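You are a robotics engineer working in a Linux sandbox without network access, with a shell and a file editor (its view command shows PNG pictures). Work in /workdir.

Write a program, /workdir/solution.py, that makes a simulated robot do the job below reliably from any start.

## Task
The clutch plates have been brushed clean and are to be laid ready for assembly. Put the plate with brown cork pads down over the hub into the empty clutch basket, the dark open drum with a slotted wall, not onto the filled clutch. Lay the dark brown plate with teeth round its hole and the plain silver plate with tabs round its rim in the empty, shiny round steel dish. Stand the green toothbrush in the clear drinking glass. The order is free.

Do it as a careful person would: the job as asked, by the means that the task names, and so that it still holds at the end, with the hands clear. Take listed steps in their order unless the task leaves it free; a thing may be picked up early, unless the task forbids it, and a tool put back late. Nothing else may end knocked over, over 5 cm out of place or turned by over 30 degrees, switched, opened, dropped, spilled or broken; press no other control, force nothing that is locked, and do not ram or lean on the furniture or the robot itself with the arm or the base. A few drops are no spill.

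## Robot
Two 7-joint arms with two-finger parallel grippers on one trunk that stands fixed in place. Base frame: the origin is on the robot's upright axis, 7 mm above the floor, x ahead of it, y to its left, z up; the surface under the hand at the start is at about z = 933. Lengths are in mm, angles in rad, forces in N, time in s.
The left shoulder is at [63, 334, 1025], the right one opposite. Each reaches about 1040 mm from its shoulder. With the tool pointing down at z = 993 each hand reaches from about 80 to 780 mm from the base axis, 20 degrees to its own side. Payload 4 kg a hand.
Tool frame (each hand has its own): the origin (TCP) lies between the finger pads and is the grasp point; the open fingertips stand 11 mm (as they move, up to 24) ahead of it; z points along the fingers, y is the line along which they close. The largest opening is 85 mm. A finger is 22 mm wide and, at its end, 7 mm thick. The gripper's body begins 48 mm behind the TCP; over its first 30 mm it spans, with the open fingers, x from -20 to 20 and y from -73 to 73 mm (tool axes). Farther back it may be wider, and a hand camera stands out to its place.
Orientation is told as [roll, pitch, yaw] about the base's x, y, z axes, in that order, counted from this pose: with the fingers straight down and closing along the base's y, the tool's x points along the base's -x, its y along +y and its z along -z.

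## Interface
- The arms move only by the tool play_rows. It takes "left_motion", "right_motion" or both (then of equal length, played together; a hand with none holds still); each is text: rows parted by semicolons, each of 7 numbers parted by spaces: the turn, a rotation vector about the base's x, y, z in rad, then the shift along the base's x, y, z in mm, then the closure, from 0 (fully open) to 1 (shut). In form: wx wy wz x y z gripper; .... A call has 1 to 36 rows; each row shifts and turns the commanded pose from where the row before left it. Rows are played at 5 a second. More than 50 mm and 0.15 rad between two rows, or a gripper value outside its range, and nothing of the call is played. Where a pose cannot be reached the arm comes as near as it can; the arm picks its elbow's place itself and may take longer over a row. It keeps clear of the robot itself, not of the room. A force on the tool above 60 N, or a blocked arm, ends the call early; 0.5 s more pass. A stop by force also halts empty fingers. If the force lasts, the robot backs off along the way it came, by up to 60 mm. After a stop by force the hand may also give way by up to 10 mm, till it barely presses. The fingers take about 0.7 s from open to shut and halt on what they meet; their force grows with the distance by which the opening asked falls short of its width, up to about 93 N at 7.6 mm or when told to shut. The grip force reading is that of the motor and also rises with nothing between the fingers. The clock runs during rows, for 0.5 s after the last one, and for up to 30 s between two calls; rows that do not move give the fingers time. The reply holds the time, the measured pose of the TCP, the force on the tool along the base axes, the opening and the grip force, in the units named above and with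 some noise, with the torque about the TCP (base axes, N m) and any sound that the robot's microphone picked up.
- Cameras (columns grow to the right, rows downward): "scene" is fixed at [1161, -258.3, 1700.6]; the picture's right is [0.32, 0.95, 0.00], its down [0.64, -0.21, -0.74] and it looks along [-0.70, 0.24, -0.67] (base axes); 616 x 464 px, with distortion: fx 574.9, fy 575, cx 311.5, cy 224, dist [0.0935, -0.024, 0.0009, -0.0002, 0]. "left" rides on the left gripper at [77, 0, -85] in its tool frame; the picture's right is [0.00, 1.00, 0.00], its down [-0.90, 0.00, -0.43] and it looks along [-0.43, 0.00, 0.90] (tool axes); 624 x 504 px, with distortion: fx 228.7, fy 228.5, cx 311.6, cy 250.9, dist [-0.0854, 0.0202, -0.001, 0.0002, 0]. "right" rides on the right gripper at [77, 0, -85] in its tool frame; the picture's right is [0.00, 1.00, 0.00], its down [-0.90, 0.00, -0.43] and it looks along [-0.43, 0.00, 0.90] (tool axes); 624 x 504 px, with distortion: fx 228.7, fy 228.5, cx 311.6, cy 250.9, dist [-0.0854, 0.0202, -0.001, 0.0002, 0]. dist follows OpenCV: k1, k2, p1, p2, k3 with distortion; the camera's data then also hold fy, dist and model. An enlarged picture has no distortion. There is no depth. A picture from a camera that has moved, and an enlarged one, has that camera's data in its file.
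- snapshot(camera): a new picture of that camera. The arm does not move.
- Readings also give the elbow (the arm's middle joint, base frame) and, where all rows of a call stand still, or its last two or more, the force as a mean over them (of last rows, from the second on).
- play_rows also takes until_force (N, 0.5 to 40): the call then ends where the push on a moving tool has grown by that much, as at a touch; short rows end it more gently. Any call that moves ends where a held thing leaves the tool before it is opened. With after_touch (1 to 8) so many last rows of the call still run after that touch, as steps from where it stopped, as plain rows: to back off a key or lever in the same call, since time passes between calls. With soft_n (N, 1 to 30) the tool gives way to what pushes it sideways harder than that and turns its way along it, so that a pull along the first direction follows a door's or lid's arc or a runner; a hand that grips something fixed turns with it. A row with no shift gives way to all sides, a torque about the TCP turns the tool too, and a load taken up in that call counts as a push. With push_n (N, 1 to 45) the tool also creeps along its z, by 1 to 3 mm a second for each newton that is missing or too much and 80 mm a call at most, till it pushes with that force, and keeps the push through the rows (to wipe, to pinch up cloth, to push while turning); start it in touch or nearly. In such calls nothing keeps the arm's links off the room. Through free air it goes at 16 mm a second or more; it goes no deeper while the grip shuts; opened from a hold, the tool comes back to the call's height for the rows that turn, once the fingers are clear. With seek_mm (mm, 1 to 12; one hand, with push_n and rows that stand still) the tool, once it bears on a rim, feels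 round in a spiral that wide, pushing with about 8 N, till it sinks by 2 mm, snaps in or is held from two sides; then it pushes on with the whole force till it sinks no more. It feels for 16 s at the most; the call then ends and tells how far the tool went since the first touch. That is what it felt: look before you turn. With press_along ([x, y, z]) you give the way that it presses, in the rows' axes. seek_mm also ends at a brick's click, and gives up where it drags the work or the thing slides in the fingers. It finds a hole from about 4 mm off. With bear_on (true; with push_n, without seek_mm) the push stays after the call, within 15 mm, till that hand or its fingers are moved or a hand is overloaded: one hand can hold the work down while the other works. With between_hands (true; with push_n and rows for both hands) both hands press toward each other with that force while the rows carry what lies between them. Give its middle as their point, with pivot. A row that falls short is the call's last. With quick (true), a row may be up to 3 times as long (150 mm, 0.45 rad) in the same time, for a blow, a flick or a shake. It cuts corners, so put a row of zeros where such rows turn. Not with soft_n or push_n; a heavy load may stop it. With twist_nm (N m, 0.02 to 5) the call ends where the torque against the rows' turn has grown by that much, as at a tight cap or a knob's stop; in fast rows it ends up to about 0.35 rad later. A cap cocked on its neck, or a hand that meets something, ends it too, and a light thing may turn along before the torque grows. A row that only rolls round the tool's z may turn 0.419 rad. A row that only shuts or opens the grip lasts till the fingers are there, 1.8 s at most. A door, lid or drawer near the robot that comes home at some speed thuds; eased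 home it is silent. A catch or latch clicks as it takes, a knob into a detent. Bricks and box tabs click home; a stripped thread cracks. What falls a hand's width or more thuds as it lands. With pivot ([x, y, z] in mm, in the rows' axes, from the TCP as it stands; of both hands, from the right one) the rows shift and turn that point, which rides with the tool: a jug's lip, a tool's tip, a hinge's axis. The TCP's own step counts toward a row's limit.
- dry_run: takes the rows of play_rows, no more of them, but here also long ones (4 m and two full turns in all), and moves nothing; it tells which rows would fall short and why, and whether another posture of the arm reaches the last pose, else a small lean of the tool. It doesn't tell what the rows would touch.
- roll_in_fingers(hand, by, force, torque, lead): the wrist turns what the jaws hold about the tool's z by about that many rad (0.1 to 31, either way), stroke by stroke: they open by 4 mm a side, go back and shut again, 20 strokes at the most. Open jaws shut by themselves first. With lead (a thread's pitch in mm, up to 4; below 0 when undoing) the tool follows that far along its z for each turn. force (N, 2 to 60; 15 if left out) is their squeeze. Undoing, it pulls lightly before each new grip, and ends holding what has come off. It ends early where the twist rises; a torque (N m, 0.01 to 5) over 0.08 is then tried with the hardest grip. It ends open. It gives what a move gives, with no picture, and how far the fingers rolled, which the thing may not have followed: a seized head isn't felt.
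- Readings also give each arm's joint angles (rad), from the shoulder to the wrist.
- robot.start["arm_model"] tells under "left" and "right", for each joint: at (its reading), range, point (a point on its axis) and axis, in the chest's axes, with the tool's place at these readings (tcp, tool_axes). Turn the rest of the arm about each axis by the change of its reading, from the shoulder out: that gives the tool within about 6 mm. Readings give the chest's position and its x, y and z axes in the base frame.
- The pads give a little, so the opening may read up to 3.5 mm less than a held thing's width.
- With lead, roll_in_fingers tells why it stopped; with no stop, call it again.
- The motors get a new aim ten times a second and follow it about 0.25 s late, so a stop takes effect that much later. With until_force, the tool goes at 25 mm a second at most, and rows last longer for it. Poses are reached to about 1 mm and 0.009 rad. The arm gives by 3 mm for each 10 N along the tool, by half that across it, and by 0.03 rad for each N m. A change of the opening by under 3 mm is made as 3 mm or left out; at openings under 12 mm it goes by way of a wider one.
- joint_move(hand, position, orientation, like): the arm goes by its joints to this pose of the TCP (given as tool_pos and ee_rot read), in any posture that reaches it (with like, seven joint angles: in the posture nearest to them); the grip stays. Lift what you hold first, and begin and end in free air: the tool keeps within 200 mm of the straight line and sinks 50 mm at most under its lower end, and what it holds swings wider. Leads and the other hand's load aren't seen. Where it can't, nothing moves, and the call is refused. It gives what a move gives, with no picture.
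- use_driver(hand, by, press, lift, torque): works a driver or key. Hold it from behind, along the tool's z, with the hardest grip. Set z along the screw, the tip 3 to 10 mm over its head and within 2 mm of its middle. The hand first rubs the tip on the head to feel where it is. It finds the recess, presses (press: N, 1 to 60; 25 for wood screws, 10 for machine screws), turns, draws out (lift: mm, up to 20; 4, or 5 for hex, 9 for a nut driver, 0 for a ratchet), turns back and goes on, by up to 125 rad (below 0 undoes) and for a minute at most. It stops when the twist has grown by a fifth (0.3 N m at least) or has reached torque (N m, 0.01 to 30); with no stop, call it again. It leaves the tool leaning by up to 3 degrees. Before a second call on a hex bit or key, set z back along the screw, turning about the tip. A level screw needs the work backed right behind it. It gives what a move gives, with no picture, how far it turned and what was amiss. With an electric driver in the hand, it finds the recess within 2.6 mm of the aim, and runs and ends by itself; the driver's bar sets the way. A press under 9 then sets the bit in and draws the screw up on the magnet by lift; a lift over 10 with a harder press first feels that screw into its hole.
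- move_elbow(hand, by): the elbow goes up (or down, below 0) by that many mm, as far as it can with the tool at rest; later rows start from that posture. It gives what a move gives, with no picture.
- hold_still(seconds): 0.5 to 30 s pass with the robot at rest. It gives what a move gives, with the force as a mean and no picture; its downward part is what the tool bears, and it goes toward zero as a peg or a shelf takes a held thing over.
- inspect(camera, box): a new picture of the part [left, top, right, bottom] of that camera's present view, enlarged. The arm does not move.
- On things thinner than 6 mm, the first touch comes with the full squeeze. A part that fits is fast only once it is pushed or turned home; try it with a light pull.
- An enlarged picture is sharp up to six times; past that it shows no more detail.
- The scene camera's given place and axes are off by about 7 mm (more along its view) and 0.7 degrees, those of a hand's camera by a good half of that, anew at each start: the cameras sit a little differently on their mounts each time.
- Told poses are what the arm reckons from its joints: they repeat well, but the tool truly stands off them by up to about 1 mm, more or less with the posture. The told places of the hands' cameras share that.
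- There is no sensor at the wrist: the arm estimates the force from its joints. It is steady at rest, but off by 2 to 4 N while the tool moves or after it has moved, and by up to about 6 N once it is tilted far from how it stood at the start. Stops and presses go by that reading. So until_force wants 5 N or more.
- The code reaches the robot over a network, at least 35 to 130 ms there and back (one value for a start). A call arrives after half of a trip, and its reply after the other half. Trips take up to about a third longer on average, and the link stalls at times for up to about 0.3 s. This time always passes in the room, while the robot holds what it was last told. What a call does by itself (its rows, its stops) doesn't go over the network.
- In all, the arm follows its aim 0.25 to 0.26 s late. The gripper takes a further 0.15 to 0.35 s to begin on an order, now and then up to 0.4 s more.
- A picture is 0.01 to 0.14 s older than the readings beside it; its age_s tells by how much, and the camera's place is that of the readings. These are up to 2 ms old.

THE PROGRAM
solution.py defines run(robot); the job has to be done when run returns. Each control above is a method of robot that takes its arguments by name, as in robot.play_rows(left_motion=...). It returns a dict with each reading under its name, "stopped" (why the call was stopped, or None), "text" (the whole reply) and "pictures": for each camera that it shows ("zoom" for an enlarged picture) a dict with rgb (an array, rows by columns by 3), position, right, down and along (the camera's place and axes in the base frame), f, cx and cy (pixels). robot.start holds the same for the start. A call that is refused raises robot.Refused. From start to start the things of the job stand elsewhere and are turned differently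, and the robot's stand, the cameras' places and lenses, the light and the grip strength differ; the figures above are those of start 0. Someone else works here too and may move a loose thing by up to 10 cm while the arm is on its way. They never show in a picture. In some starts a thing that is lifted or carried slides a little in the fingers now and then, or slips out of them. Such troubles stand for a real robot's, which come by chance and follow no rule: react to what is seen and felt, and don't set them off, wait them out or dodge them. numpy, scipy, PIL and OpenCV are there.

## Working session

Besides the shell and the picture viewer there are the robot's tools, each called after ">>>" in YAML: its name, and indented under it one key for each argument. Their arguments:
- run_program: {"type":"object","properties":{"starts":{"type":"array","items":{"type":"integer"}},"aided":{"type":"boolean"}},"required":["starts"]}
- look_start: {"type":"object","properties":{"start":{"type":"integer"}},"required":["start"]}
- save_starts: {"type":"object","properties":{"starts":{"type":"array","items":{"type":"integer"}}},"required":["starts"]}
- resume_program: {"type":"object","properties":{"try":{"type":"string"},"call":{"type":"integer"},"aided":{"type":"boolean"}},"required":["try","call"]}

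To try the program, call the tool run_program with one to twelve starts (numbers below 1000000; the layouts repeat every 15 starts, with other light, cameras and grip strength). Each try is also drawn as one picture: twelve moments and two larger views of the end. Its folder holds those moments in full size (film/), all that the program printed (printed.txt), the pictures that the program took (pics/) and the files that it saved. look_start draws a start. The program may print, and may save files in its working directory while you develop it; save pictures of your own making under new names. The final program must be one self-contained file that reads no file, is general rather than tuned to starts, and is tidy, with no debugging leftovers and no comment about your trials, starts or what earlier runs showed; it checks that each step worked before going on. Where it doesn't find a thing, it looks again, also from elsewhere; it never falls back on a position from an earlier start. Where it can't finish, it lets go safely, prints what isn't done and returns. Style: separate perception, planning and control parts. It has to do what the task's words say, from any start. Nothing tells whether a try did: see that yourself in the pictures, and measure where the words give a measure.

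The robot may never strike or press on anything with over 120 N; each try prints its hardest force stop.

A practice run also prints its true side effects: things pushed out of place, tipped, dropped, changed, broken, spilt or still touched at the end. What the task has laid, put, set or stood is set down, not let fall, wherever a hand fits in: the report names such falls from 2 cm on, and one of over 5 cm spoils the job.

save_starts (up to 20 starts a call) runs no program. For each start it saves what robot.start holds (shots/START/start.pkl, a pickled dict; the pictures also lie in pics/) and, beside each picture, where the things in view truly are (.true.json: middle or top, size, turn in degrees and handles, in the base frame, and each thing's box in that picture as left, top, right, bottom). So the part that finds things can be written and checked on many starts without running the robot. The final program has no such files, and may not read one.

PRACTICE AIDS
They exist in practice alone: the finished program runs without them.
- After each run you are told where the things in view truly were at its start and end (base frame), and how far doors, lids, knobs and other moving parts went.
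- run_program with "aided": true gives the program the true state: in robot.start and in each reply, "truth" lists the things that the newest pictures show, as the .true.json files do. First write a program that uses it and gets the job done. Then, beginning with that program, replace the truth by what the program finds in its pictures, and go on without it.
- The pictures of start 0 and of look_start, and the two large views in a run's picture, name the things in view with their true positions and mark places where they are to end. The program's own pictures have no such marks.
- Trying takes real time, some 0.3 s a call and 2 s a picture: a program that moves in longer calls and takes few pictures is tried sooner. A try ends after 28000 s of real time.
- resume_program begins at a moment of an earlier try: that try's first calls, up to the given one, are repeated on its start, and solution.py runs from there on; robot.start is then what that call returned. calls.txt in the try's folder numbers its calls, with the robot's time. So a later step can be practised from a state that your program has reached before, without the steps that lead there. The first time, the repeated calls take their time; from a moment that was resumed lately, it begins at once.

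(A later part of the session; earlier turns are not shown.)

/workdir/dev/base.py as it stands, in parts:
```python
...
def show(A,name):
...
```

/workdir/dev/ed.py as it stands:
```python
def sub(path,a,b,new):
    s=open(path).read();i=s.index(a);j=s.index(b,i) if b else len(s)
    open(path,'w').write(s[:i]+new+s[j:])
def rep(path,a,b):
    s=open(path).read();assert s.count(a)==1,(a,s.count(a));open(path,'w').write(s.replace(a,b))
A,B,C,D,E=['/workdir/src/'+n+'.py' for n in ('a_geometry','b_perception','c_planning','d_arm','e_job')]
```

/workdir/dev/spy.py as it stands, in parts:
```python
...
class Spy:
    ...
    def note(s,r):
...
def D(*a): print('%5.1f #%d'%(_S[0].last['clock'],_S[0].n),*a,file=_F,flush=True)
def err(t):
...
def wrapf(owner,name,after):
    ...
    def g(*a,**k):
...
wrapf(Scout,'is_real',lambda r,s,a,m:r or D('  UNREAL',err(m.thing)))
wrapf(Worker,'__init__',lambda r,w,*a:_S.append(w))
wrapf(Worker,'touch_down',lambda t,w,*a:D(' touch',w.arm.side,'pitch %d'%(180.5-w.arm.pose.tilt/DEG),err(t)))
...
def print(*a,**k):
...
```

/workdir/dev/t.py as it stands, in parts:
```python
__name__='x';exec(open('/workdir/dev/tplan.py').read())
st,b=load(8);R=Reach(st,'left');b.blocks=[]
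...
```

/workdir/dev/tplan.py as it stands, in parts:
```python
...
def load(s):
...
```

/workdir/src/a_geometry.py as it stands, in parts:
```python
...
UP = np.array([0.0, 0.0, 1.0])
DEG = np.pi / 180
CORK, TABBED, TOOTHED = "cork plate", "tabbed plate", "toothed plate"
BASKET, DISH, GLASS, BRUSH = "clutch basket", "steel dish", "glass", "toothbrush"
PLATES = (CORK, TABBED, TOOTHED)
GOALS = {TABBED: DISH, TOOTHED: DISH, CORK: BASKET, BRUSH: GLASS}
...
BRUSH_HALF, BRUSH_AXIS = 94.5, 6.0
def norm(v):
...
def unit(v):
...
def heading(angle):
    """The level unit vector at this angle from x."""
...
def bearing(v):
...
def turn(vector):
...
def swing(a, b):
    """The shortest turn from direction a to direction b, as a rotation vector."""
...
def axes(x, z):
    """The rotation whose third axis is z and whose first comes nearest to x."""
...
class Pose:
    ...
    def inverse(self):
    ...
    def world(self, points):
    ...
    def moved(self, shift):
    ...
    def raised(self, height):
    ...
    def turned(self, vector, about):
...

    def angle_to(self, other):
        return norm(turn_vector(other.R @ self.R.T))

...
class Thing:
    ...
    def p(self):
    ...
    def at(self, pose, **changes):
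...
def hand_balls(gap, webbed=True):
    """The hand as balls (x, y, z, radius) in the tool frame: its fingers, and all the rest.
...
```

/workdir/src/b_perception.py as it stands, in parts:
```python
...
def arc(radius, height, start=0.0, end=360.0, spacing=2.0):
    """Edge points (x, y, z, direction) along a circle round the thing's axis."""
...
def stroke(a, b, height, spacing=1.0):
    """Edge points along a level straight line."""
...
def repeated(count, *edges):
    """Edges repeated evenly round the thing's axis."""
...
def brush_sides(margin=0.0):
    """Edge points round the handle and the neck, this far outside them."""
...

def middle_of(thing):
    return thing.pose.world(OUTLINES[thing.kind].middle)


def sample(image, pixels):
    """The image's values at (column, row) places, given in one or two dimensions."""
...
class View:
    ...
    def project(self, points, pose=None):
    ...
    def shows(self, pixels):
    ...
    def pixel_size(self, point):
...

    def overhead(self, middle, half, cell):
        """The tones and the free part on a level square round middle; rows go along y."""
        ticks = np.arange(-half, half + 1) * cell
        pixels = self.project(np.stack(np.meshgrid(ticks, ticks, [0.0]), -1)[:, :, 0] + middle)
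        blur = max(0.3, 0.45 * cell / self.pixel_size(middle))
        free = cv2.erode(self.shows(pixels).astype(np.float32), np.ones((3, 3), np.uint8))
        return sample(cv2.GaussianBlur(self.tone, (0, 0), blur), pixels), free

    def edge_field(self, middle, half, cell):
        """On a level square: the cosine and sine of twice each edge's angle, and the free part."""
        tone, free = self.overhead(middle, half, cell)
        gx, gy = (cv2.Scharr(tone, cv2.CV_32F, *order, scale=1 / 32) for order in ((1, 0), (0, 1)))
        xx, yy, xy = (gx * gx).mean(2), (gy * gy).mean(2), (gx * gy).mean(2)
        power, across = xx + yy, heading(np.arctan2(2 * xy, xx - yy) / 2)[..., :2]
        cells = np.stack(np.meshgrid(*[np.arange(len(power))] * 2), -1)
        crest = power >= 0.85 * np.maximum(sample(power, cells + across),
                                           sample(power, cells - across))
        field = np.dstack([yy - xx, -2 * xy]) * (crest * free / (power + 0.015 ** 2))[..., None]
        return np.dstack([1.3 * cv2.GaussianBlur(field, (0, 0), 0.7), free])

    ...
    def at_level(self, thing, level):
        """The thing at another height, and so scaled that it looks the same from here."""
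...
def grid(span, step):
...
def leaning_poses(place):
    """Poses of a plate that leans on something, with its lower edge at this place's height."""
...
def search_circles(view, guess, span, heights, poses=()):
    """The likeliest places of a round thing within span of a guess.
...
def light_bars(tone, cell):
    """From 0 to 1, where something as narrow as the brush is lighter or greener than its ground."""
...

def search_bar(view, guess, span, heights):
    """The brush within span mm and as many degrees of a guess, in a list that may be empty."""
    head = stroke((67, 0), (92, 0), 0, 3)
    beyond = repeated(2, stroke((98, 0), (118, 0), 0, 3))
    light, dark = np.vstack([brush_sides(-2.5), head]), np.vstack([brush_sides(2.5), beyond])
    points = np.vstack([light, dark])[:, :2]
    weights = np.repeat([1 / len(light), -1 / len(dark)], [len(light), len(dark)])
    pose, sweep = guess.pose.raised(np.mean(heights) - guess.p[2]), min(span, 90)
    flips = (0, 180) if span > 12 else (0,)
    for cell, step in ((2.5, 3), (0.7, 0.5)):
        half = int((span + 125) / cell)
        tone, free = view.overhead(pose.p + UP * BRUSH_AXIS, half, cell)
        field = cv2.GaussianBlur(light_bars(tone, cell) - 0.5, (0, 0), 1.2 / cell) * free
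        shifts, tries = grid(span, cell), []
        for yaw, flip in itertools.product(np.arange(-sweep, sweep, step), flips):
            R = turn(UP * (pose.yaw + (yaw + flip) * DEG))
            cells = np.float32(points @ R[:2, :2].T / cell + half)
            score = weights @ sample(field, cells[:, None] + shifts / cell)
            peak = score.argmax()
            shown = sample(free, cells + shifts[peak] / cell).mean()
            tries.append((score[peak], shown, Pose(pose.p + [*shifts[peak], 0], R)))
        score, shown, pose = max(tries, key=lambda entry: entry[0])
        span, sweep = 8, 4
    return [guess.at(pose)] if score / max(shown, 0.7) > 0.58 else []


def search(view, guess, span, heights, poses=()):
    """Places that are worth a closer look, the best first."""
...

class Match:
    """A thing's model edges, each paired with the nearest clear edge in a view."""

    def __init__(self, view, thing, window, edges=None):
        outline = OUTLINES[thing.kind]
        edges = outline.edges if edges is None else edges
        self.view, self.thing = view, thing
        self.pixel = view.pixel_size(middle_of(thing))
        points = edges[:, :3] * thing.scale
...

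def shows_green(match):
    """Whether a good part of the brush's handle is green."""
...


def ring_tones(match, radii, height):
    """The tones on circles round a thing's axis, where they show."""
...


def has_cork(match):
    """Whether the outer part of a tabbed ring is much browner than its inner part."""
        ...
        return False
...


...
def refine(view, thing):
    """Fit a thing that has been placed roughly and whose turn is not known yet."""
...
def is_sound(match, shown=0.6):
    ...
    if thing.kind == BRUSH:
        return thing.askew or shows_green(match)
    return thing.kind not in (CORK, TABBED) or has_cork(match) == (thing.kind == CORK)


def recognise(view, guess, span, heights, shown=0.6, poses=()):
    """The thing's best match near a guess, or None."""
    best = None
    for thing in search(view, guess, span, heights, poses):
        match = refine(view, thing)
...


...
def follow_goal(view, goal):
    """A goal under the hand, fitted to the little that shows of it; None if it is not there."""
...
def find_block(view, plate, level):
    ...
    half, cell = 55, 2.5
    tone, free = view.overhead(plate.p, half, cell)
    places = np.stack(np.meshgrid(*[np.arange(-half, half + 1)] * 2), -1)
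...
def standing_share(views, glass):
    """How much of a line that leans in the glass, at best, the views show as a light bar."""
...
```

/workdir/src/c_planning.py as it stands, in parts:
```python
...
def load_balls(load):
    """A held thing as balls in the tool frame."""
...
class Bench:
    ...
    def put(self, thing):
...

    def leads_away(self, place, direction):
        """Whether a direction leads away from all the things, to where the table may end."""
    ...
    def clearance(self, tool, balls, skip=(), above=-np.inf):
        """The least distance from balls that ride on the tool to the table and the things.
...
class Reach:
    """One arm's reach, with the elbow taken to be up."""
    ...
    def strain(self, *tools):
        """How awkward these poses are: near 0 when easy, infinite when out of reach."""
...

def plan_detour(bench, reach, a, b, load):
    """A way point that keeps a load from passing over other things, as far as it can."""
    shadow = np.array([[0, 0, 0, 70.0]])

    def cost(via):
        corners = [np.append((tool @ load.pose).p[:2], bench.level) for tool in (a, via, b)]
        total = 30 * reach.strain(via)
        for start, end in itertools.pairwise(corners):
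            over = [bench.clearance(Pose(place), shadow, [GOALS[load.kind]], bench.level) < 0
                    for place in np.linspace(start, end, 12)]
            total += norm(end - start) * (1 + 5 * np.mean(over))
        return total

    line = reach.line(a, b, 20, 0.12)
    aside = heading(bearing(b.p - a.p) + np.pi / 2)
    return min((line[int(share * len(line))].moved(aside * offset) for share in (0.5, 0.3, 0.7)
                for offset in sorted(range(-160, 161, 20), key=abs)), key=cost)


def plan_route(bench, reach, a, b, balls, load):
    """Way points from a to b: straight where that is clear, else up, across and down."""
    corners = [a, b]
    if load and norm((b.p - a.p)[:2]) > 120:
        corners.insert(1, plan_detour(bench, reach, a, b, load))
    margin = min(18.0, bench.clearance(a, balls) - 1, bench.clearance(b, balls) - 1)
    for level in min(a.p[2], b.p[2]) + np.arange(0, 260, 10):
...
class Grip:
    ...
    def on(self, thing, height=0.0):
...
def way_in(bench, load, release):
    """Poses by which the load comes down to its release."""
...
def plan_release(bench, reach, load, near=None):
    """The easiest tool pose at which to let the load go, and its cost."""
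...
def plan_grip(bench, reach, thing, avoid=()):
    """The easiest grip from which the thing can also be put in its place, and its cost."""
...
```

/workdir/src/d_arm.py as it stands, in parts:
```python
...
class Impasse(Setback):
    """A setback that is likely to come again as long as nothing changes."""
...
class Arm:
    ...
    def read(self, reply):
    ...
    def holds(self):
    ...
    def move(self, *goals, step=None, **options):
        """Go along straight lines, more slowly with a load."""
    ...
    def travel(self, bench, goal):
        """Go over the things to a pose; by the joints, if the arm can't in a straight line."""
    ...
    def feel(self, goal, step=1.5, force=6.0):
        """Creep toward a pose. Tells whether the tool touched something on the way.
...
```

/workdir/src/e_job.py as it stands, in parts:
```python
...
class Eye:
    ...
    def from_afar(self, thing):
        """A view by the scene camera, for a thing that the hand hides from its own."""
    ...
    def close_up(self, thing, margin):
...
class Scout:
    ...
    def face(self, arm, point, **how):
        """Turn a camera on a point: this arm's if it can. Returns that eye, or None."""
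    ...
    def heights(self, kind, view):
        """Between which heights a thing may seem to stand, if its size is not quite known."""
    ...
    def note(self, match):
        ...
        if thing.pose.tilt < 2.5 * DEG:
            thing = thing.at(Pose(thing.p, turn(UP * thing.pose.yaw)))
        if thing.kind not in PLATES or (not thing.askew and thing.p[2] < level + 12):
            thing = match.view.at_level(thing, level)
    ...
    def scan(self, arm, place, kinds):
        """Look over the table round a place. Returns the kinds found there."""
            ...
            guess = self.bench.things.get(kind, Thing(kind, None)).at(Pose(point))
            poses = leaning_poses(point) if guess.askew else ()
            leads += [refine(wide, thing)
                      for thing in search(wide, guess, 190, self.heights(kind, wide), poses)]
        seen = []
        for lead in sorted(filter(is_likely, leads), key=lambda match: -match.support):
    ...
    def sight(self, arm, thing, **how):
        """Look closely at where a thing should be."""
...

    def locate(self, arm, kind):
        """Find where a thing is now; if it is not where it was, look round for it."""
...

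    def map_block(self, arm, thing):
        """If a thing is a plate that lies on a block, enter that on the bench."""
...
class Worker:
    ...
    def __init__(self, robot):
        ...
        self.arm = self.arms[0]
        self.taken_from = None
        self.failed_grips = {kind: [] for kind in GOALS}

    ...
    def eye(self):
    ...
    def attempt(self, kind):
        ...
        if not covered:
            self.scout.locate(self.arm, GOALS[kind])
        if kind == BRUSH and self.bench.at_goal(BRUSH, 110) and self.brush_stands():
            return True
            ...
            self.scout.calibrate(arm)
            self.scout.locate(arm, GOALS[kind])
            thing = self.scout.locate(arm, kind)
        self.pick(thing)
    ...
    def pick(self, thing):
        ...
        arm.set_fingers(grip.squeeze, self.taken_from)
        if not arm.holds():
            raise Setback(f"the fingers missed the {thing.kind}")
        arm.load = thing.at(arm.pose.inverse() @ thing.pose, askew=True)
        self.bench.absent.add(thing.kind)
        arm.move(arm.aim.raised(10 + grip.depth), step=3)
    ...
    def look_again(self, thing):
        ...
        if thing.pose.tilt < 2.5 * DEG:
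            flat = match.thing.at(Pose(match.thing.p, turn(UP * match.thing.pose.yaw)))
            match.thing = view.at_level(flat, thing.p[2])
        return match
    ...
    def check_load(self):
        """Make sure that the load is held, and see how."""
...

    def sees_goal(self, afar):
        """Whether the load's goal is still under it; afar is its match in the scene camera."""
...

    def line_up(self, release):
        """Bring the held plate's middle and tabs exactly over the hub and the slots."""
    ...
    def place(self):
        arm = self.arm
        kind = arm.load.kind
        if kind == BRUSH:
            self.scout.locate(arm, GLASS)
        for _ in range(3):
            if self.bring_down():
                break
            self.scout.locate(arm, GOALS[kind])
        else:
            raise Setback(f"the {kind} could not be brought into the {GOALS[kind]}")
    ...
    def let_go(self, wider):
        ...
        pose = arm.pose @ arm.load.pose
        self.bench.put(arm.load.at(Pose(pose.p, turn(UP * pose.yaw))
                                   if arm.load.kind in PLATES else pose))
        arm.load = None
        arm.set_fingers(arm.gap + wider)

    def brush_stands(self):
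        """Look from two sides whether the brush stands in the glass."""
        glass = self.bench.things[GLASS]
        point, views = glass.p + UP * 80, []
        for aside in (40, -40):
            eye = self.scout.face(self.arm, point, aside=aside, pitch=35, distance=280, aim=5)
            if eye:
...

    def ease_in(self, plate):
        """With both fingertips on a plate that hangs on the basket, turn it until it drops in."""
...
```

View /workdir/dev/a.png

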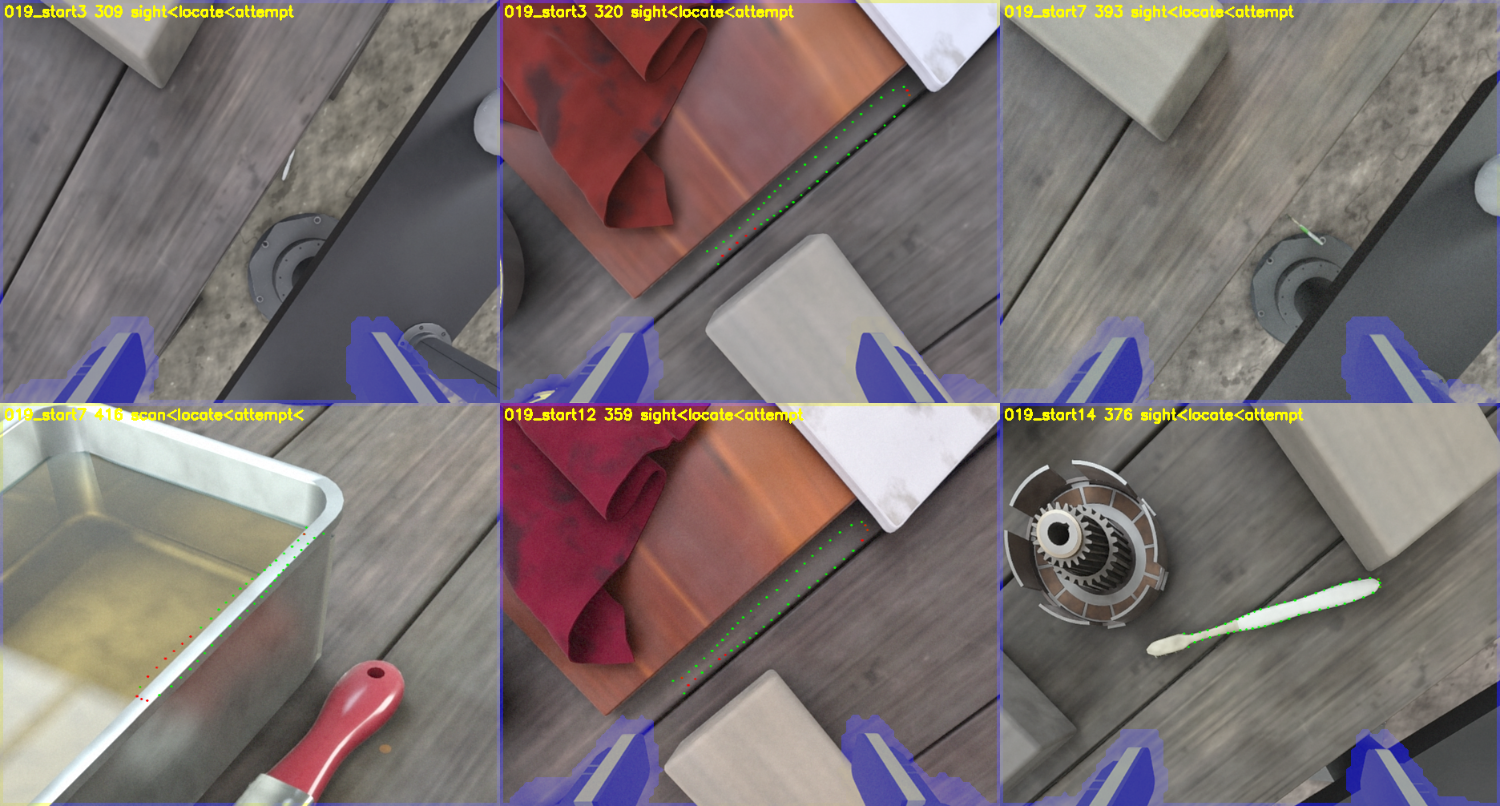

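```bash
cd /workdir && cat > dev/slips.py <<'EOF'
import glob,re,sys,numpy as np
for f in sorted(glob.glob('runs/%s*/debug.txt'%sys.argv[1])):
    L=open(f).read().splitlines()
    for i,l in enumerate(L):
        if 'PRINT' in l and 'left the tool' in l:
            k=l.split('PRINT ')[1][:6];P=lambda s:np.array(re.search(r'(-?\d+),(-?\d+),(-?\d+) t',s).groups(),int)
            a=[q for q in L[:i] if ' touch ' in q or ' drawn ' in q][-1];b=[q for q in L[i:] if 'recognis' in q and k in q and 'sup' in q][:1]
            print(f[5:-10],k,'deep' if 'drawn' in a else 'pinch',re.search(r'row \d+',l)[0],P(a),'->',b and (P(b[0])-P(a),b[0].split()[-1]))
EOF
python3 dev/slips.py '01[2-9]'
```

```text
012_start4 tabbed deep row 7 [485 337 985] -> (array([ 1,  1, -1]), 'T0')
012_start5 cork p pinch row 7 [734 219 947] -> (array([-19, -28,  -1]), 'T0')
012_start5 cork p pinch row 4 [715 191 947] -> (array([ 3,  2, -1]), 'T0')
013_start13 tabbed deep row 7 [441 289 985] -> (array([ 71, -30,  -1]), 'T0')
013_start13 tabbed deep row 7 [508 348 985] -> (array([-2,  1,  0]), 'T0')
013_start2 tabbed deep row 7 [630 215 991] -> (array([0, 0, 0]), 'T0')
013_start2 cork p pinch row 5 [820 205 942] -> (array([-1, -6, -1]), 'T0')
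015_start13 toothb pinch row 7 [355 229 935] -> (array([ -4, -97,   1]), 'T90')
015_start14 toothe deep row 5 [538 -60 985] -> (array([ 23,  64, -45]), 'T0')
015_start2 tabbed deep row 4 [632 232 991] -> (array([15, -5,  0]), 'T0')
015_start8 cork p pinch row 4 [696 319 937] -> (array([2, 2, 0]), 'T0')
018_start4 cork p pinch row 4 [691 406 935] -> (array([1, 1, 1]), 'T0')
018_start8 cork p pinch row 4 [763 305 936] -> (array([-1,  0,  0]), 'T0')
019_start14 tabbed deep row 6 [492 278 991] -> (array([ 0,  3, -2]), 'T0')
019_start14 tabbed deep row 6 [544 243 988] -> (array([29, -4, -5]), 'T0')
019_start14 tabbed pinch row 13 [573 241 987] -> (array([ 181, -157,  -41]), 'T0')
019_start14 toothe deep row 7 [538 -57 985] -> (array([ 1,  1, -1]), 'T0')
019_start7 toothe deep row 5 [509 -91 981] -> (array([ 23,  62, -46]), 'T0')
019_start7 toothe pinch row 10 [532 -28 936] -> (array([93, 11, -1]), 'T0')
019_start7 cork p pinch row 10 [817 183 936] -> (array([-67,  -3,   0]), 'T0')
019_start7 cork p pinch row 4 [749 180 936] -> (array([1, 2, 0]), 'T0')
```

```bash
cd /workdir && cp -r src dev/src_v2 && python3 - <<'EOF'
exec(open('/workdir/dev/ed.py').read())
sub(B,'    def overhead','    def edge_field','''    def overhead(self, plane, half, cell):
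        """The tones and the free part on a square round a pose's origin; rows go along its y."""
        ticks = np.arange(-half, half + 1) * cell
        pixels = self.project(plane.world(np.stack(np.meshgrid(ticks, ticks, [0.0]), -1)[:, :, 0]))
        blur = max(0.3, 0.45 * cell / self.pixel_size(plane.p))
        free = cv2.erode(self.shows(pixels).astype(np.float32), np.ones((3, 3), np.uint8))
        return sample(cv2.GaussianBlur(self.tone, (0, 0), blur), pixels), free

''')
rep(B,"tone, free = self.overhead(middle, half, cell)","tone, free = self.overhead(Pose(middle), half, cell)")
rep(B,"view.overhead(plate.p, half, cell)","view.overhead(Pose(plate.p), half, cell)")
sub(B,'def search_bar','class Match','''def bar_pattern():
    """Points on the brush and round it, and weights that sum to 1 where only the first are light."""
    head = stroke((67, 0), (92, 0), BRUSH_AXIS, 3)
    beyond = repeated(2, stroke((98, 0), (118, 0), BRUSH_AXIS, 3))
    light, dark = np.vstack([brush_sides(-2.5), head]), np.vstack([brush_sides(2.5), beyond])
    weights = np.repeat([1 / len(light), -1 / len(dark)], [len(light), len(dark)])
    return np.vstack([light, dark])[:, :3], weights


def search_bar(view, guess, span):
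    """The brush within span mm and as many degrees of a guess, in the guess's plane, or None."""
    points, weights = bar_pattern()
    pose, sweep = guess.pose, min(span, 90)
    flips = (0, 180) if span > 12 else (0,)
    for cell, step in ((2.5, 3), (0.7, 0.5)):
        half = int((span + 125) / cell)
        tone, free = view.overhead(pose @ Pose(UP * BRUSH_AXIS), half, cell)
        field = cv2.GaussianBlur(light_bars(tone, cell) - 0.5, (0, 0), 1.2 / cell) * free
        shifts, tries = grid(span, cell), []
        for yaw, flip in itertools.product(np.arange(-sweep, sweep, step), flips):
            R = turn(UP * (yaw + flip) * DEG)
            cells = np.float32(points @ R[:2].T / cell + half)
            score = weights @ sample(field, cells[:, None] + shifts / cell)
            peak = score.argmax()
            shown = sample(free, cells + shifts[peak] / cell).mean()
            tries.append((score[peak], shown, pose @ Pose([*shifts[peak], 0], R)))
        score, shown, pose = max(tries, key=lambda entry: entry[0])
        span, sweep = 8, 4
    return guess.at(pose) if score / max(shown, 0.7) > BAR_NEEDS else None


def place_bar(views, brush, level):
    """The brush at the height and slope that fit all views, or None if none do.

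    It comes as it was matched in the first view, which leaves these two open.
    """
    points, weights = bar_pattern()
    cells = [view.pixel_size(brush.p) for view in views]
    fields = [cv2.GaussianBlur(light_bars(view.tone, cell) - 0.5, (0, 0), 1.2 / cell) * view.free
              for view, cell in zip(views, cells)]
    middle, along = middle_of(brush), brush.pose.R[:, 0]
    ray = middle - views[0].pose.p
    middles = np.array([middle + ray * (level + height - middle[2]) / ray[2] + along * shift
                        for height in np.arange(2, 75, 1.5) for shift in range(-30, 31, 3)])
    tries = []
    for slope, flip in itertools.product(np.arange(-44, 45, 2) * DEG, (1, -1)):
        x = flip * turn(unit(np.cross(ray, along)) * slope) @ along
        R = axes(x, UP - x * x[2])
        places = (points - UP * BRUSH_AXIS) @ R.T + middles[:, None]
        score = np.mean([sample(field, view.project(places)) @ weights
                         for view, field in zip(views, fields)], 0)
        tries.append((score.max(), Pose(middles[score.argmax()] - R[:, 2] * BRUSH_AXIS, R)))
    score, pose = max(tries, key=lambda entry: entry[0])
    if pose.tilt < 5 * DEG:
        pose = Pose([*pose.p[:2], level] if pose.p[2] < level + 7 else pose.p, pose.flat().R)
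    return brush.at(pose) if score > BAR_NEEDS else None


def search(view, guess, span, heights, fallen=False):
    """Places that are worth a closer look, the best first. A fallen thing may lie on others."""
    if guess.kind == BRUSH:
        guesses = [guess.at(guess.pose.raised(up)) for up in ((0, 25, 50) if fallen else (0,))]
        return list(filter(None, (search_bar(view, other, span) for other in guesses)))
    return search_circles(view, guess, span, heights, leaning_poses(guess.p) if fallen else ())


''')
rep(B,"\n\ndef middle_of(thing):","BAR_NEEDS = 0.58\n\n\ndef middle_of(thing):")
sub(B,'def shows_green','def ring_tones','''def looks_like_brush(match):
    """Whether a bar is lighter than its ground, and green in part unless it may have rolled over."""
    handle, ground = (tones_at(match, brush_sides(margin)[:, :3]) for margin in (-3, 14))
    if min(len(handle), len(ground)) < 10:
        return False
    red, green, blue = handle.T
    return (np.median(green) > np.percentile(ground[:, 1], 40) + 0.25
            and (match.thing.askew or np.mean(green - np.maximum(red, blue) > 0.2) > 0.1))


''')
sub(B,'def ring_tones','def has_cork','')
rep(B,'def looks_like_brush','''def tones_at(match, points):
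    """The tones at points of a thing's model, where they show."""
    pixels = match.view.project(match.thing.pose.world(points * match.thing.scale))
    return sample(match.view.tone, pixels)[match.view.shows(pixels)]


def ring_tones(match, radii, height):
    return tones_at(match, np.vstack([arc(radius, height)[:, :3] for radius in radii]))


def looks_like_brush''')
rep(B,"return thing.askew or shows_green(match)","return looks_like_brush(match)")
rep(B,"def recognise(view, guess, span, heights, shown=0.6, poses=()):","def recognise(view, guess, span, heights, shown=0.6):")
rep(B,"for thing in search(view, guess, span, heights, poses):","for thing in search(view, guess, span, heights):")
rep(A,'''    def angle_to(self, other):''','''    def flat(self):
        return Pose(self.p, turn(UP * self.yaw))

    def angle_to(self, other):''')
rep(E,'''            poses = leaning_poses(point) if guess.askew else ()
            leads += [refine(wide, thing)
                      for thing in search(wide, guess, 190, self.heights(kind, wide), poses)]
''','''            leads += [refine(wide, thing)
                      for thing in search(wide, guess, 190, self.heights(kind, wide), guess.askew)]
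''')
rep(E,"thing = thing.at(Pose(thing.p, turn(UP * thing.pose.yaw)))","thing = thing.at(thing.pose.flat())")
rep(E,"if thing.kind not in PLATES or (not thing.askew and thing.p[2] < level + 12):","if not thing.askew and (thing.kind not in PLATES or thing.p[2] < level + 12):")
rep(E,'''            flat = match.thing.at(Pose(match.thing.p, turn(UP * match.thing.pose.yaw)))
            match.thing = view.at_level(flat, thing.p[2])''','''            match.thing = view.at_level(match.thing.at(match.thing.pose.flat()), thing.p[2])''')
rep(E,'''        self.bench.put(arm.load.at(Pose(pose.p, turn(UP * pose.yaw))
                                   if arm.load.kind in PLATES else pose))
''','''        if not arm.holds():
            pose = pose.flat().raised(self.taken_from.p[2] - arm.pose.p[2])
        self.bench.put(arm.load.at(pose.flat() if arm.load.kind in PLATES else pose))
''')
sub(E,'    def locate','    def map_block','''    def examine(self, arm, thing):
        """A thing's match where it should be, or None. A fallen brush needs several views."""
        match = self.sight(arm, thing, **(dict(pitch=30, distance=230) if arm.load else {}))
        if match and thing.kind == BRUSH and thing.askew:
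            views = [match.view, *self.side_views(arm, match.thing.p, 60, 130)]
            match.thing = place_bar(views, match.thing, self.bench.level)
        return match if match and match.thing else None

    def side_views(self, arm, point, aside, radius):
        """Slanting views of a point from the left and from the right."""
        eyes = (self.face(arm, point, aside=angle, pitch=35, distance=280, aim=5)
                for angle in (aside, -aside))
        return [eye.view(point, radius) for eye in eyes if eye]

    def locate(self, arm, kind):
        """Find where a thing is now; if it is not where it was, look round for it."""
        bench, known = self.bench, self.bench.things.get(kind)
        match = known and self.examine(arm, known)
        places = self.GRID
        if known:
            places = sorted([known.p[:2], *places], key=lambda place: norm(place - known.p[:2]))
        for place in places[:3] if arm.load else places:
            if not match and self.scan(arm, place, [kind]):
                match = self.examine(arm, bench.things[kind])
        if not match:
            if known:
                bench.things[kind] = known.at(known.pose, askew=kind in GOALS)
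            raise Impasse(f"the {kind} was not found")
        thing = self.note(match)
        self.map_block(arm, thing)
        return thing

''')
sub(E,'    def brush_stands','    def ease_in','''    def brush_stands(self):
        glass = self.bench.things[GLASS]
        views = self.scout.side_views(self.arm, glass.p + UP * 80, 40, 100)
        return bool(views) and standing_share(views, glass) > 0.85

''')
sub(E,'    def sees_goal','    def line_up','''    def find_goal(self, kind):
        """Locate a thing's goal; the glass, which the hand will hide, in the scene camera too."""
        goal, self.afar = self.scout.locate(self.arm, GOALS[kind]), None
        if goal.kind == GLASS:
            self.afar = recognise(self.eye.from_afar(goal), goal, 35, goal.p[2] + np.array([-8, 8]))
        return goal

    def sees_goal(self):
        """Whether the load's goal is still where it was found."""
        if self.afar:
            return bool(follow_goal(self.eye.from_afar(self.afar.thing), self.afar.thing))
        goal = self.bench.things[GOALS[self.arm.load.kind]]
        goal = follow_goal(self.eye.close_up(goal, 10), goal)
        if goal and goal.kind == BASKET:
            self.bench.put(goal)
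        return bool(goal)

    def bring_down(self, watchful):
        """Bring the load to where it can be let go. False if its goal is not there."""
        arm = self.arm
        release = self.plan_release()
        self.scout.travel(arm, way_in(self.bench, arm.load, release)[0])
        self.check_load()
        if watchful and not self.sees_goal():
            return False
        release = self.plan_release(release)
        way = way_in(self.bench, arm.load, release)
        arm.move(*way, step=6)
        arm.feel(release, step=5, force=8)
        if arm.pose.p[2] > release.p[2] + 5 or (watchful and not self.sees_goal()):
            arm.move(*way[::-1], step=10)
            return False
        if arm.load.kind == CORK:
            self.line_up(release)
        return True

''')
rep(E,'''        kind = arm.load.kind
        if kind == BRUSH:
            self.scout.locate(arm, GLASS)
        for _ in range(3):
            if self.bring_down():
                break
            self.scout.locate(arm, GOALS[kind])
''','''        kind, watchful = arm.load.kind, True
        for _ in range(3):
            if self.bring_down(watchful):
                break
            before = self.bench.things[GOALS[kind]]
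            watchful = norm(self.find_goal(kind).p - before.p) > 8
''')
rep(E,"            self.scout.locate(self.arm, GOALS[kind])\n        if kind == BRUSH","            self.find_goal(kind)\n        if kind == BRUSH")
rep(E,"            self.scout.locate(arm, GOALS[kind])\n","            self.find_goal(kind)\n")
rep(E,"        self.taken_from = None\n","        self.taken_from = self.afar = None\n")
sub(C,'def plan_detour','def plan_route','''def plan_detour(bench, reach, a, b, load):
    """A low way point that keeps a load over the table, and from passing over other things."""
    shadow = np.array([[0, 0, 0, 60.0]])

    def risk(place):
        room = bench.clearance(Pose(place), shadow, [GOALS[load.kind]], bench.level)
        return np.clip(-room / 8, 0, 5) + bench.beyond_things(place) / 12

    def cost(via):
        corners = [np.append((tool @ load.pose).p[:2], bench.level) for tool in (a, via, b)]
        return 30 * reach.strain(via) + sum(
            norm(end - start) * (1 + np.mean([*map(risk, np.linspace(start, end, 12))]))
            for start, end in itertools.pairwise(corners))

    line = reach.line(a, b, 20, 0.12)
    aside = heading(bearing(b.p - a.p) + np.pi / 2)
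    vias = []
    for share, offset in itertools.product((0.5, 0.35, 0.65), sorted(range(-160, 161, 20), key=abs)):
        tool = line[int(share * len(line))]
        tool = tool.turned(swing((tool @ load.pose).R[:, 2], UP), tool.p)
        vias.append(tool.moved(aside * offset).raised(min(a.p[2], b.p[2]) - tool.p[2]))
    return min(vias, key=cost)


''')
rep(C,'''    def leads_away''','''    def beyond_things(self, place):
        """How far a place lies outside the span of the things, where the table is sure to be."""
        corners = [thing.p for thing in self.things.values()]
        for pose, size in self.blocks:
            corners += [pose.world(np.multiply(size, (*signs, 0)))
                        for signs in itertools.product((-1, 1), repeat=2)]
        hull = cv2.convexHull(np.float32(corners)[:, :2].copy())
        return max(0.0, -cv2.pointPolygonTest(hull, place[:2].tolist(), True))

    def leads_away''')
s=open('dev/spy.py').read()
s=s.replace("wrapf(Worker,'__init__'","wrapf(globals(),'place_bar',lambda r,v,b,l:D('  bar3d',len(v),err(r) if r else 'NONE',_S[0].T.get(BRUSH,{}).get('foot_top_z')))\nwrapf(Worker,'__init__'")
open('dev/spy.py','w').write(s)
EOF
cat > dev/troute.py <<'EOF'
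__name__='x';exec(open('/workdir/dev/tplan.py').read())
ims=[]
for s in range(15):
    st,b=load(s);R=Reach(st,'left');im=np.full((300,400,3),255,np.uint8)
    P=lambda p:(int(200-p[1]*.4),int(300-(p[0]-200)*.4))
    for po,z in b.blocks: cv2.fillPoly(im,[np.array([P(po.world([z[0]*i,z[1]*j,0])) for i,j in((1,1),(1,-1),(-1,-1),(-1,1))])],(200,200,200))
    lo=b.blocks[1][0];sg=np.sign(lo.R[0,0]);cv2.line(im,P(lo.world([-185*sg,-900,0])),P(lo.world([-185*sg,900,0])),(0,0,0))
    for k,r in((DISH,74),(GLASS,39),(BASKET,55)): cv2.circle(im,P(b.things[k].p),int(r*.4),(0,0,0))
    txt=[]
    for k,col in zip(GOALS,((255,0,0),(0,0,255),(0,150,200),(0,160,0))):
        t=b.things[k];g,_=plan_grip(b,R,t)
        if g is None: txt.append('-');continue
        if g.edge is not None: t=t.at(t.pose.moved(g.edge-14*unit(g.edge)))
        ld=t.at(g.hold.inverse());b.absent.add(k);rel,_=plan_release(b,R,ld);a=g.on(t,10)
        r=plan_route(b,R,a,way_in(b,ld,rel)[0],np.vstack([*hand_balls(20),load_balls(ld)]),ld)
        for u,v in itertools.pairwise([a]+r):
            for i,q in enumerate(R.line(u,v,28,.14)):
                q=q@ld.pose;cv2.circle(im,P(q.p),2,col,-1)
                if k==BRUSH and i%3==0: cv2.line(im,P(q.world([-94,0,0])),P(q.world([94,0,0])),col)
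        txt.append('%d'%((r[0]@ld.pose).p[2]-b.level));b.put(t.at(rel@ld.pose))
    cv2.putText(im,'%d: '%s+' '.join(txt),(5,15),0,.5,(0,0,0));ims.append(im)
ims.append(ims[0]*0);cv2.imwrite('dev/a.png',np.vstack([np.hstack(ims[i:i+4]) for i in range(0,16,4)]))
EOF
time python3 dev/troute.py
```

```text
real	1m1.974s
user	0m59.484s
sys	0m0.130s
```

View /workdir/dev/a.png

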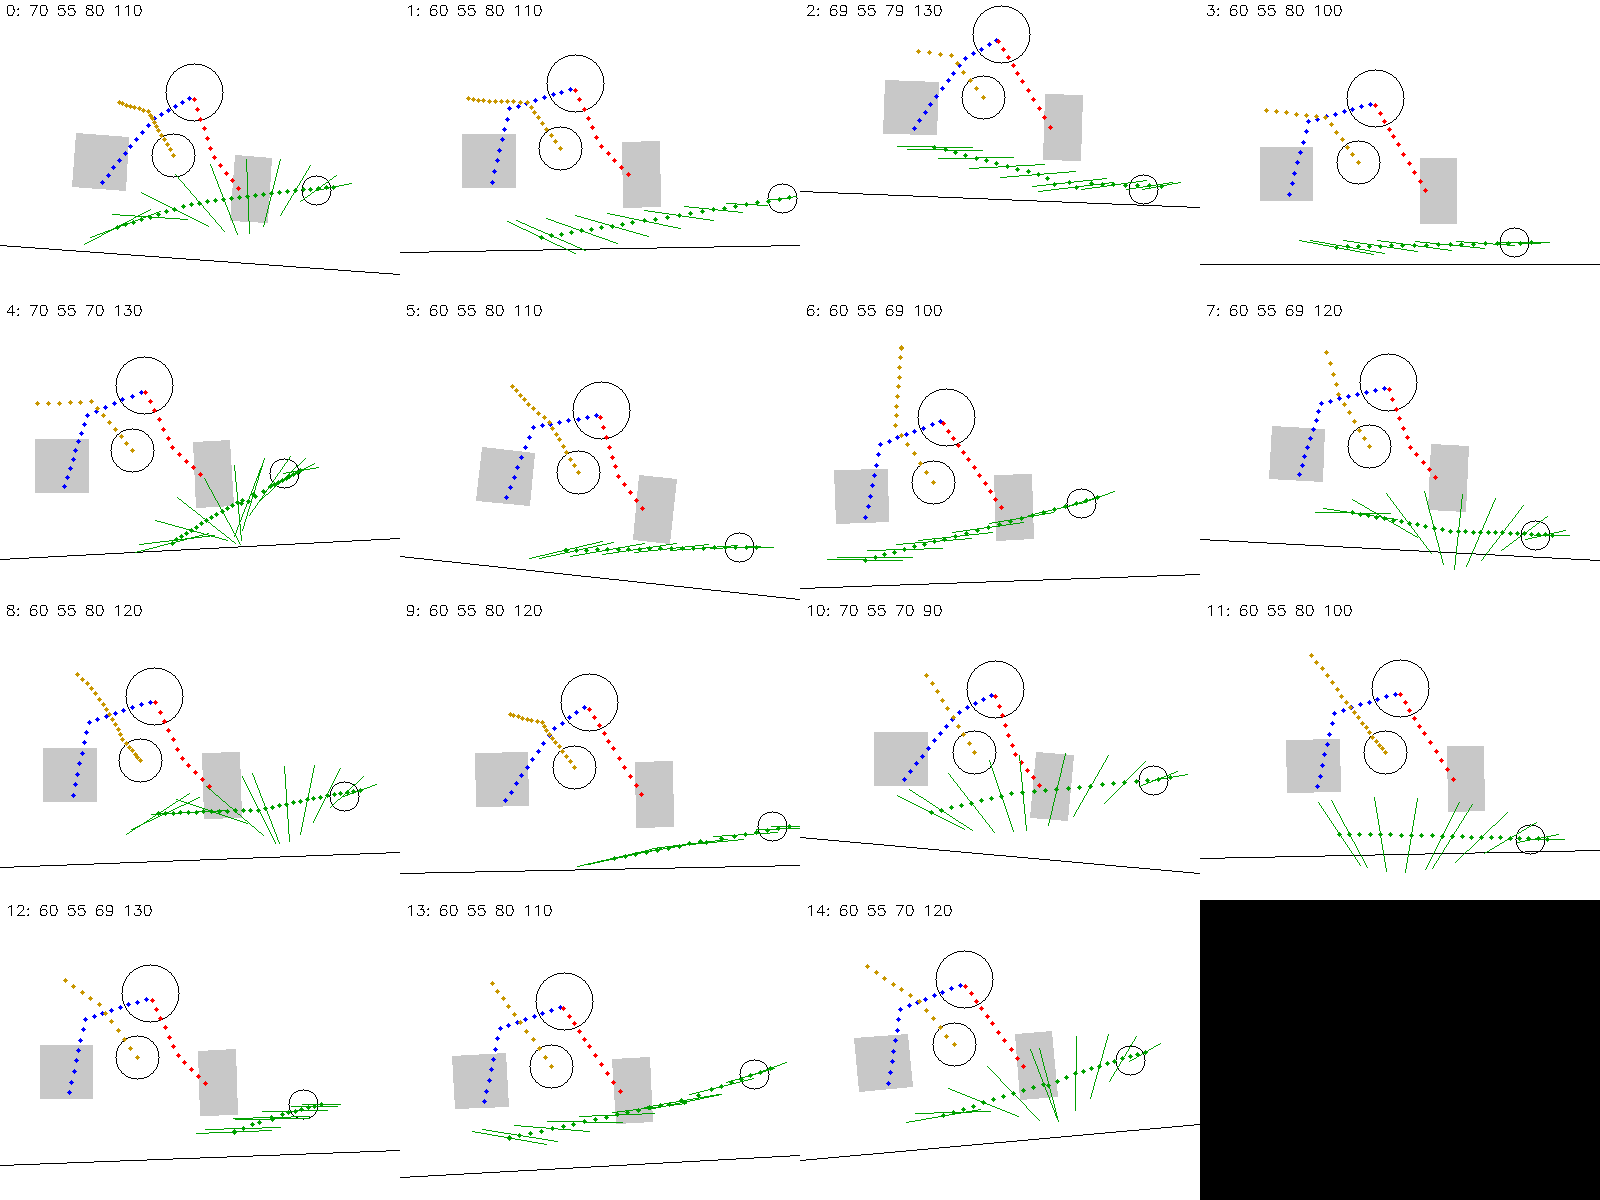

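```bash
cd /workdir && ls -la . src dev && wc -l src/*.py && cat dev/build.sh
```

```text
.:
total 120
drwxr-xr-x  9 agent agent  4096 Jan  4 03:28 .
drwxr-xr-x 22 root  root   4096 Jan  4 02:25 ..
drwxr-xr-x  2 agent agent  4096 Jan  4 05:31 __pycache__
drwxr-xr-x  4 agent agent  4096 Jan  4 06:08 dev
drwxr-xr-x  2 agent agent  4096 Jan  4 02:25 pics
drwxr-xr-x 58 agent agent  4096 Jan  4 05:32 runs
drwxr-xr-x 22 agent agent  4096 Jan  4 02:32 shots
-rw-r--r--  1 agent agent 82868 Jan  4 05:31 solution.py
drwxr-xr-x  2 agent agent  4096 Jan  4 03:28 src
drwxr-xr-x  3 agent agent  4096 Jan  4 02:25 start0

dev:
total 11776
drwxr-xr-x 4 agent agent    4096 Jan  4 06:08 .
drwxr-xr-x 9 agent agent    4096 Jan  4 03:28 ..
-rw-r--r-- 1 agent agent   87559 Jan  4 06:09 a.png
-rw-r--r-- 1 agent agent 1540713 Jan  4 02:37 b.png
-rw-r--r-- 1 agent agent    5812 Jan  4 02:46 base.py
-rw-r--r-- 1 agent agent  170660 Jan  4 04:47 blocks.pkl
-rwxr-xr-x 1 agent agent     162 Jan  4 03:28 build.sh
-rw-r--r-- 1 agent agent    1517 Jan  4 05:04 data.py
-rw-r--r-- 1 agent agent     354 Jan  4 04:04 ed.py
-rw-r--r-- 1 agent agent    6706 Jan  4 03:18 exp1.py
-rw-r--r-- 1 agent agent     867 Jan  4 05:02 gl.py
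-rw-r--r-- 1 agent agent    1849 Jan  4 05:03 gl2.py
-rw-r--r-- 1 agent agent     518 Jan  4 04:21 inhand.py
-rw-r--r-- 1 agent agent    7672 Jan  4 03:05 lib.py
-rw-r--r-- 1 agent agent 2842691 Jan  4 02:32 m0.png
-rw-r--r-- 1 agent agent 2844014 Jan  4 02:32 m1.png
-rw-r--r-- 1 agent agent 2806261 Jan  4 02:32 m2.png
-rw-r--r-- 1 agent agent    1462 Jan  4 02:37 meas.py
-rw-r--r-- 1 agent agent     671 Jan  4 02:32 mont.py
-rw-r--r-- 1 agent agent     747 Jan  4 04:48 moved.py
-rw-r--r-- 1 agent agent     273 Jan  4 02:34 mp.py
-rw-r--r-- 1 agent agent 1582384 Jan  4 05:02 scans.pkl
-rw-r--r-- 1 agent agent     612 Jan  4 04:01 show.py
-rw-r--r-- 1 agent agent     605 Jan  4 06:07 slips.py
-rw-r--r-- 1 agent agent    4840 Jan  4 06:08 spy.py
drwxr-xr-x 2 agent agent    4096 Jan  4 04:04 src_v1
drwxr-xr-x 2 agent agent    4096 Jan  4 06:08 src_v2
-rw-r--r-- 1 agent agent     384 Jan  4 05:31 sum.py
-rw-r--r-- 1 agent agent     866 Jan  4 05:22 t.py
-rw-r--r-- 1 agent agent     881 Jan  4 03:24 t1.py
-rw-r--r-- 1 agent agent    2660 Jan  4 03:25 t2.py
-rw-r--r-- 1 agent agent     696 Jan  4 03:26 t3.py
-rw-r--r-- 1 agent agent     969 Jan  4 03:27 t4.py
-rw-r--r-- 1 agent agent    1807 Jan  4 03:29 t5.py
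-rw-r--r-- 1 agent agent    1007 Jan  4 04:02 t6.py
-rw-r--r-- 1 agent agent    1077 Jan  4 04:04 t7.py
-rw-r--r-- 1 agent agent    1445 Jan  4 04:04 t8.py
-rw-r--r-- 1 agent agent    1077 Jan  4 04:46 tblock.py
-rw-r--r-- 1 agent agent     868 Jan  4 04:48 tmove.py
-rw-r--r-- 1 agent agent    1720 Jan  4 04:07 tplan.py
-rw-r--r-- 1 agent agent    1535 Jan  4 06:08 troute.py
-rw-r--r-- 1 agent agent     765 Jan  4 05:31 x_drop.py
-rw-r--r-- 1 agent agent     466 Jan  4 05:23 x_hang.py

src:
total 100
drwxr-xr-x 2 agent agent  4096 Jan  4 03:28 .
drwxr-xr-x 9 agent agent  4096 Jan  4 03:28 ..
-rw-r--r-- 1 agent agent  5235 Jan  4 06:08 a_geometry.py
-rw-r--r-- 1 agent agent 27359 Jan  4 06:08 b_perception.py
-rw-r--r-- 1 agent agent 21481 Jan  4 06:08 c_planning.py
-rw-r--r-- 1 agent agent  4798 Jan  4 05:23 d_arm.py
-rw-r--r-- 1 agent agent 21936 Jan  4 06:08 e_job.py
  171 src/a_geometry.py
  554 src/b_perception.py
  473 src/c_planning.py
  119 src/d_arm.py
  483 src/e_job.py
 1800 total
#!/bin/bash
cd /workdir; cat src/*.py > solution.py; for f in "$@"; do cat dev/$f.py >> solution.py; done; python3 -m py_compile solution.py && wc -l solution.py
```

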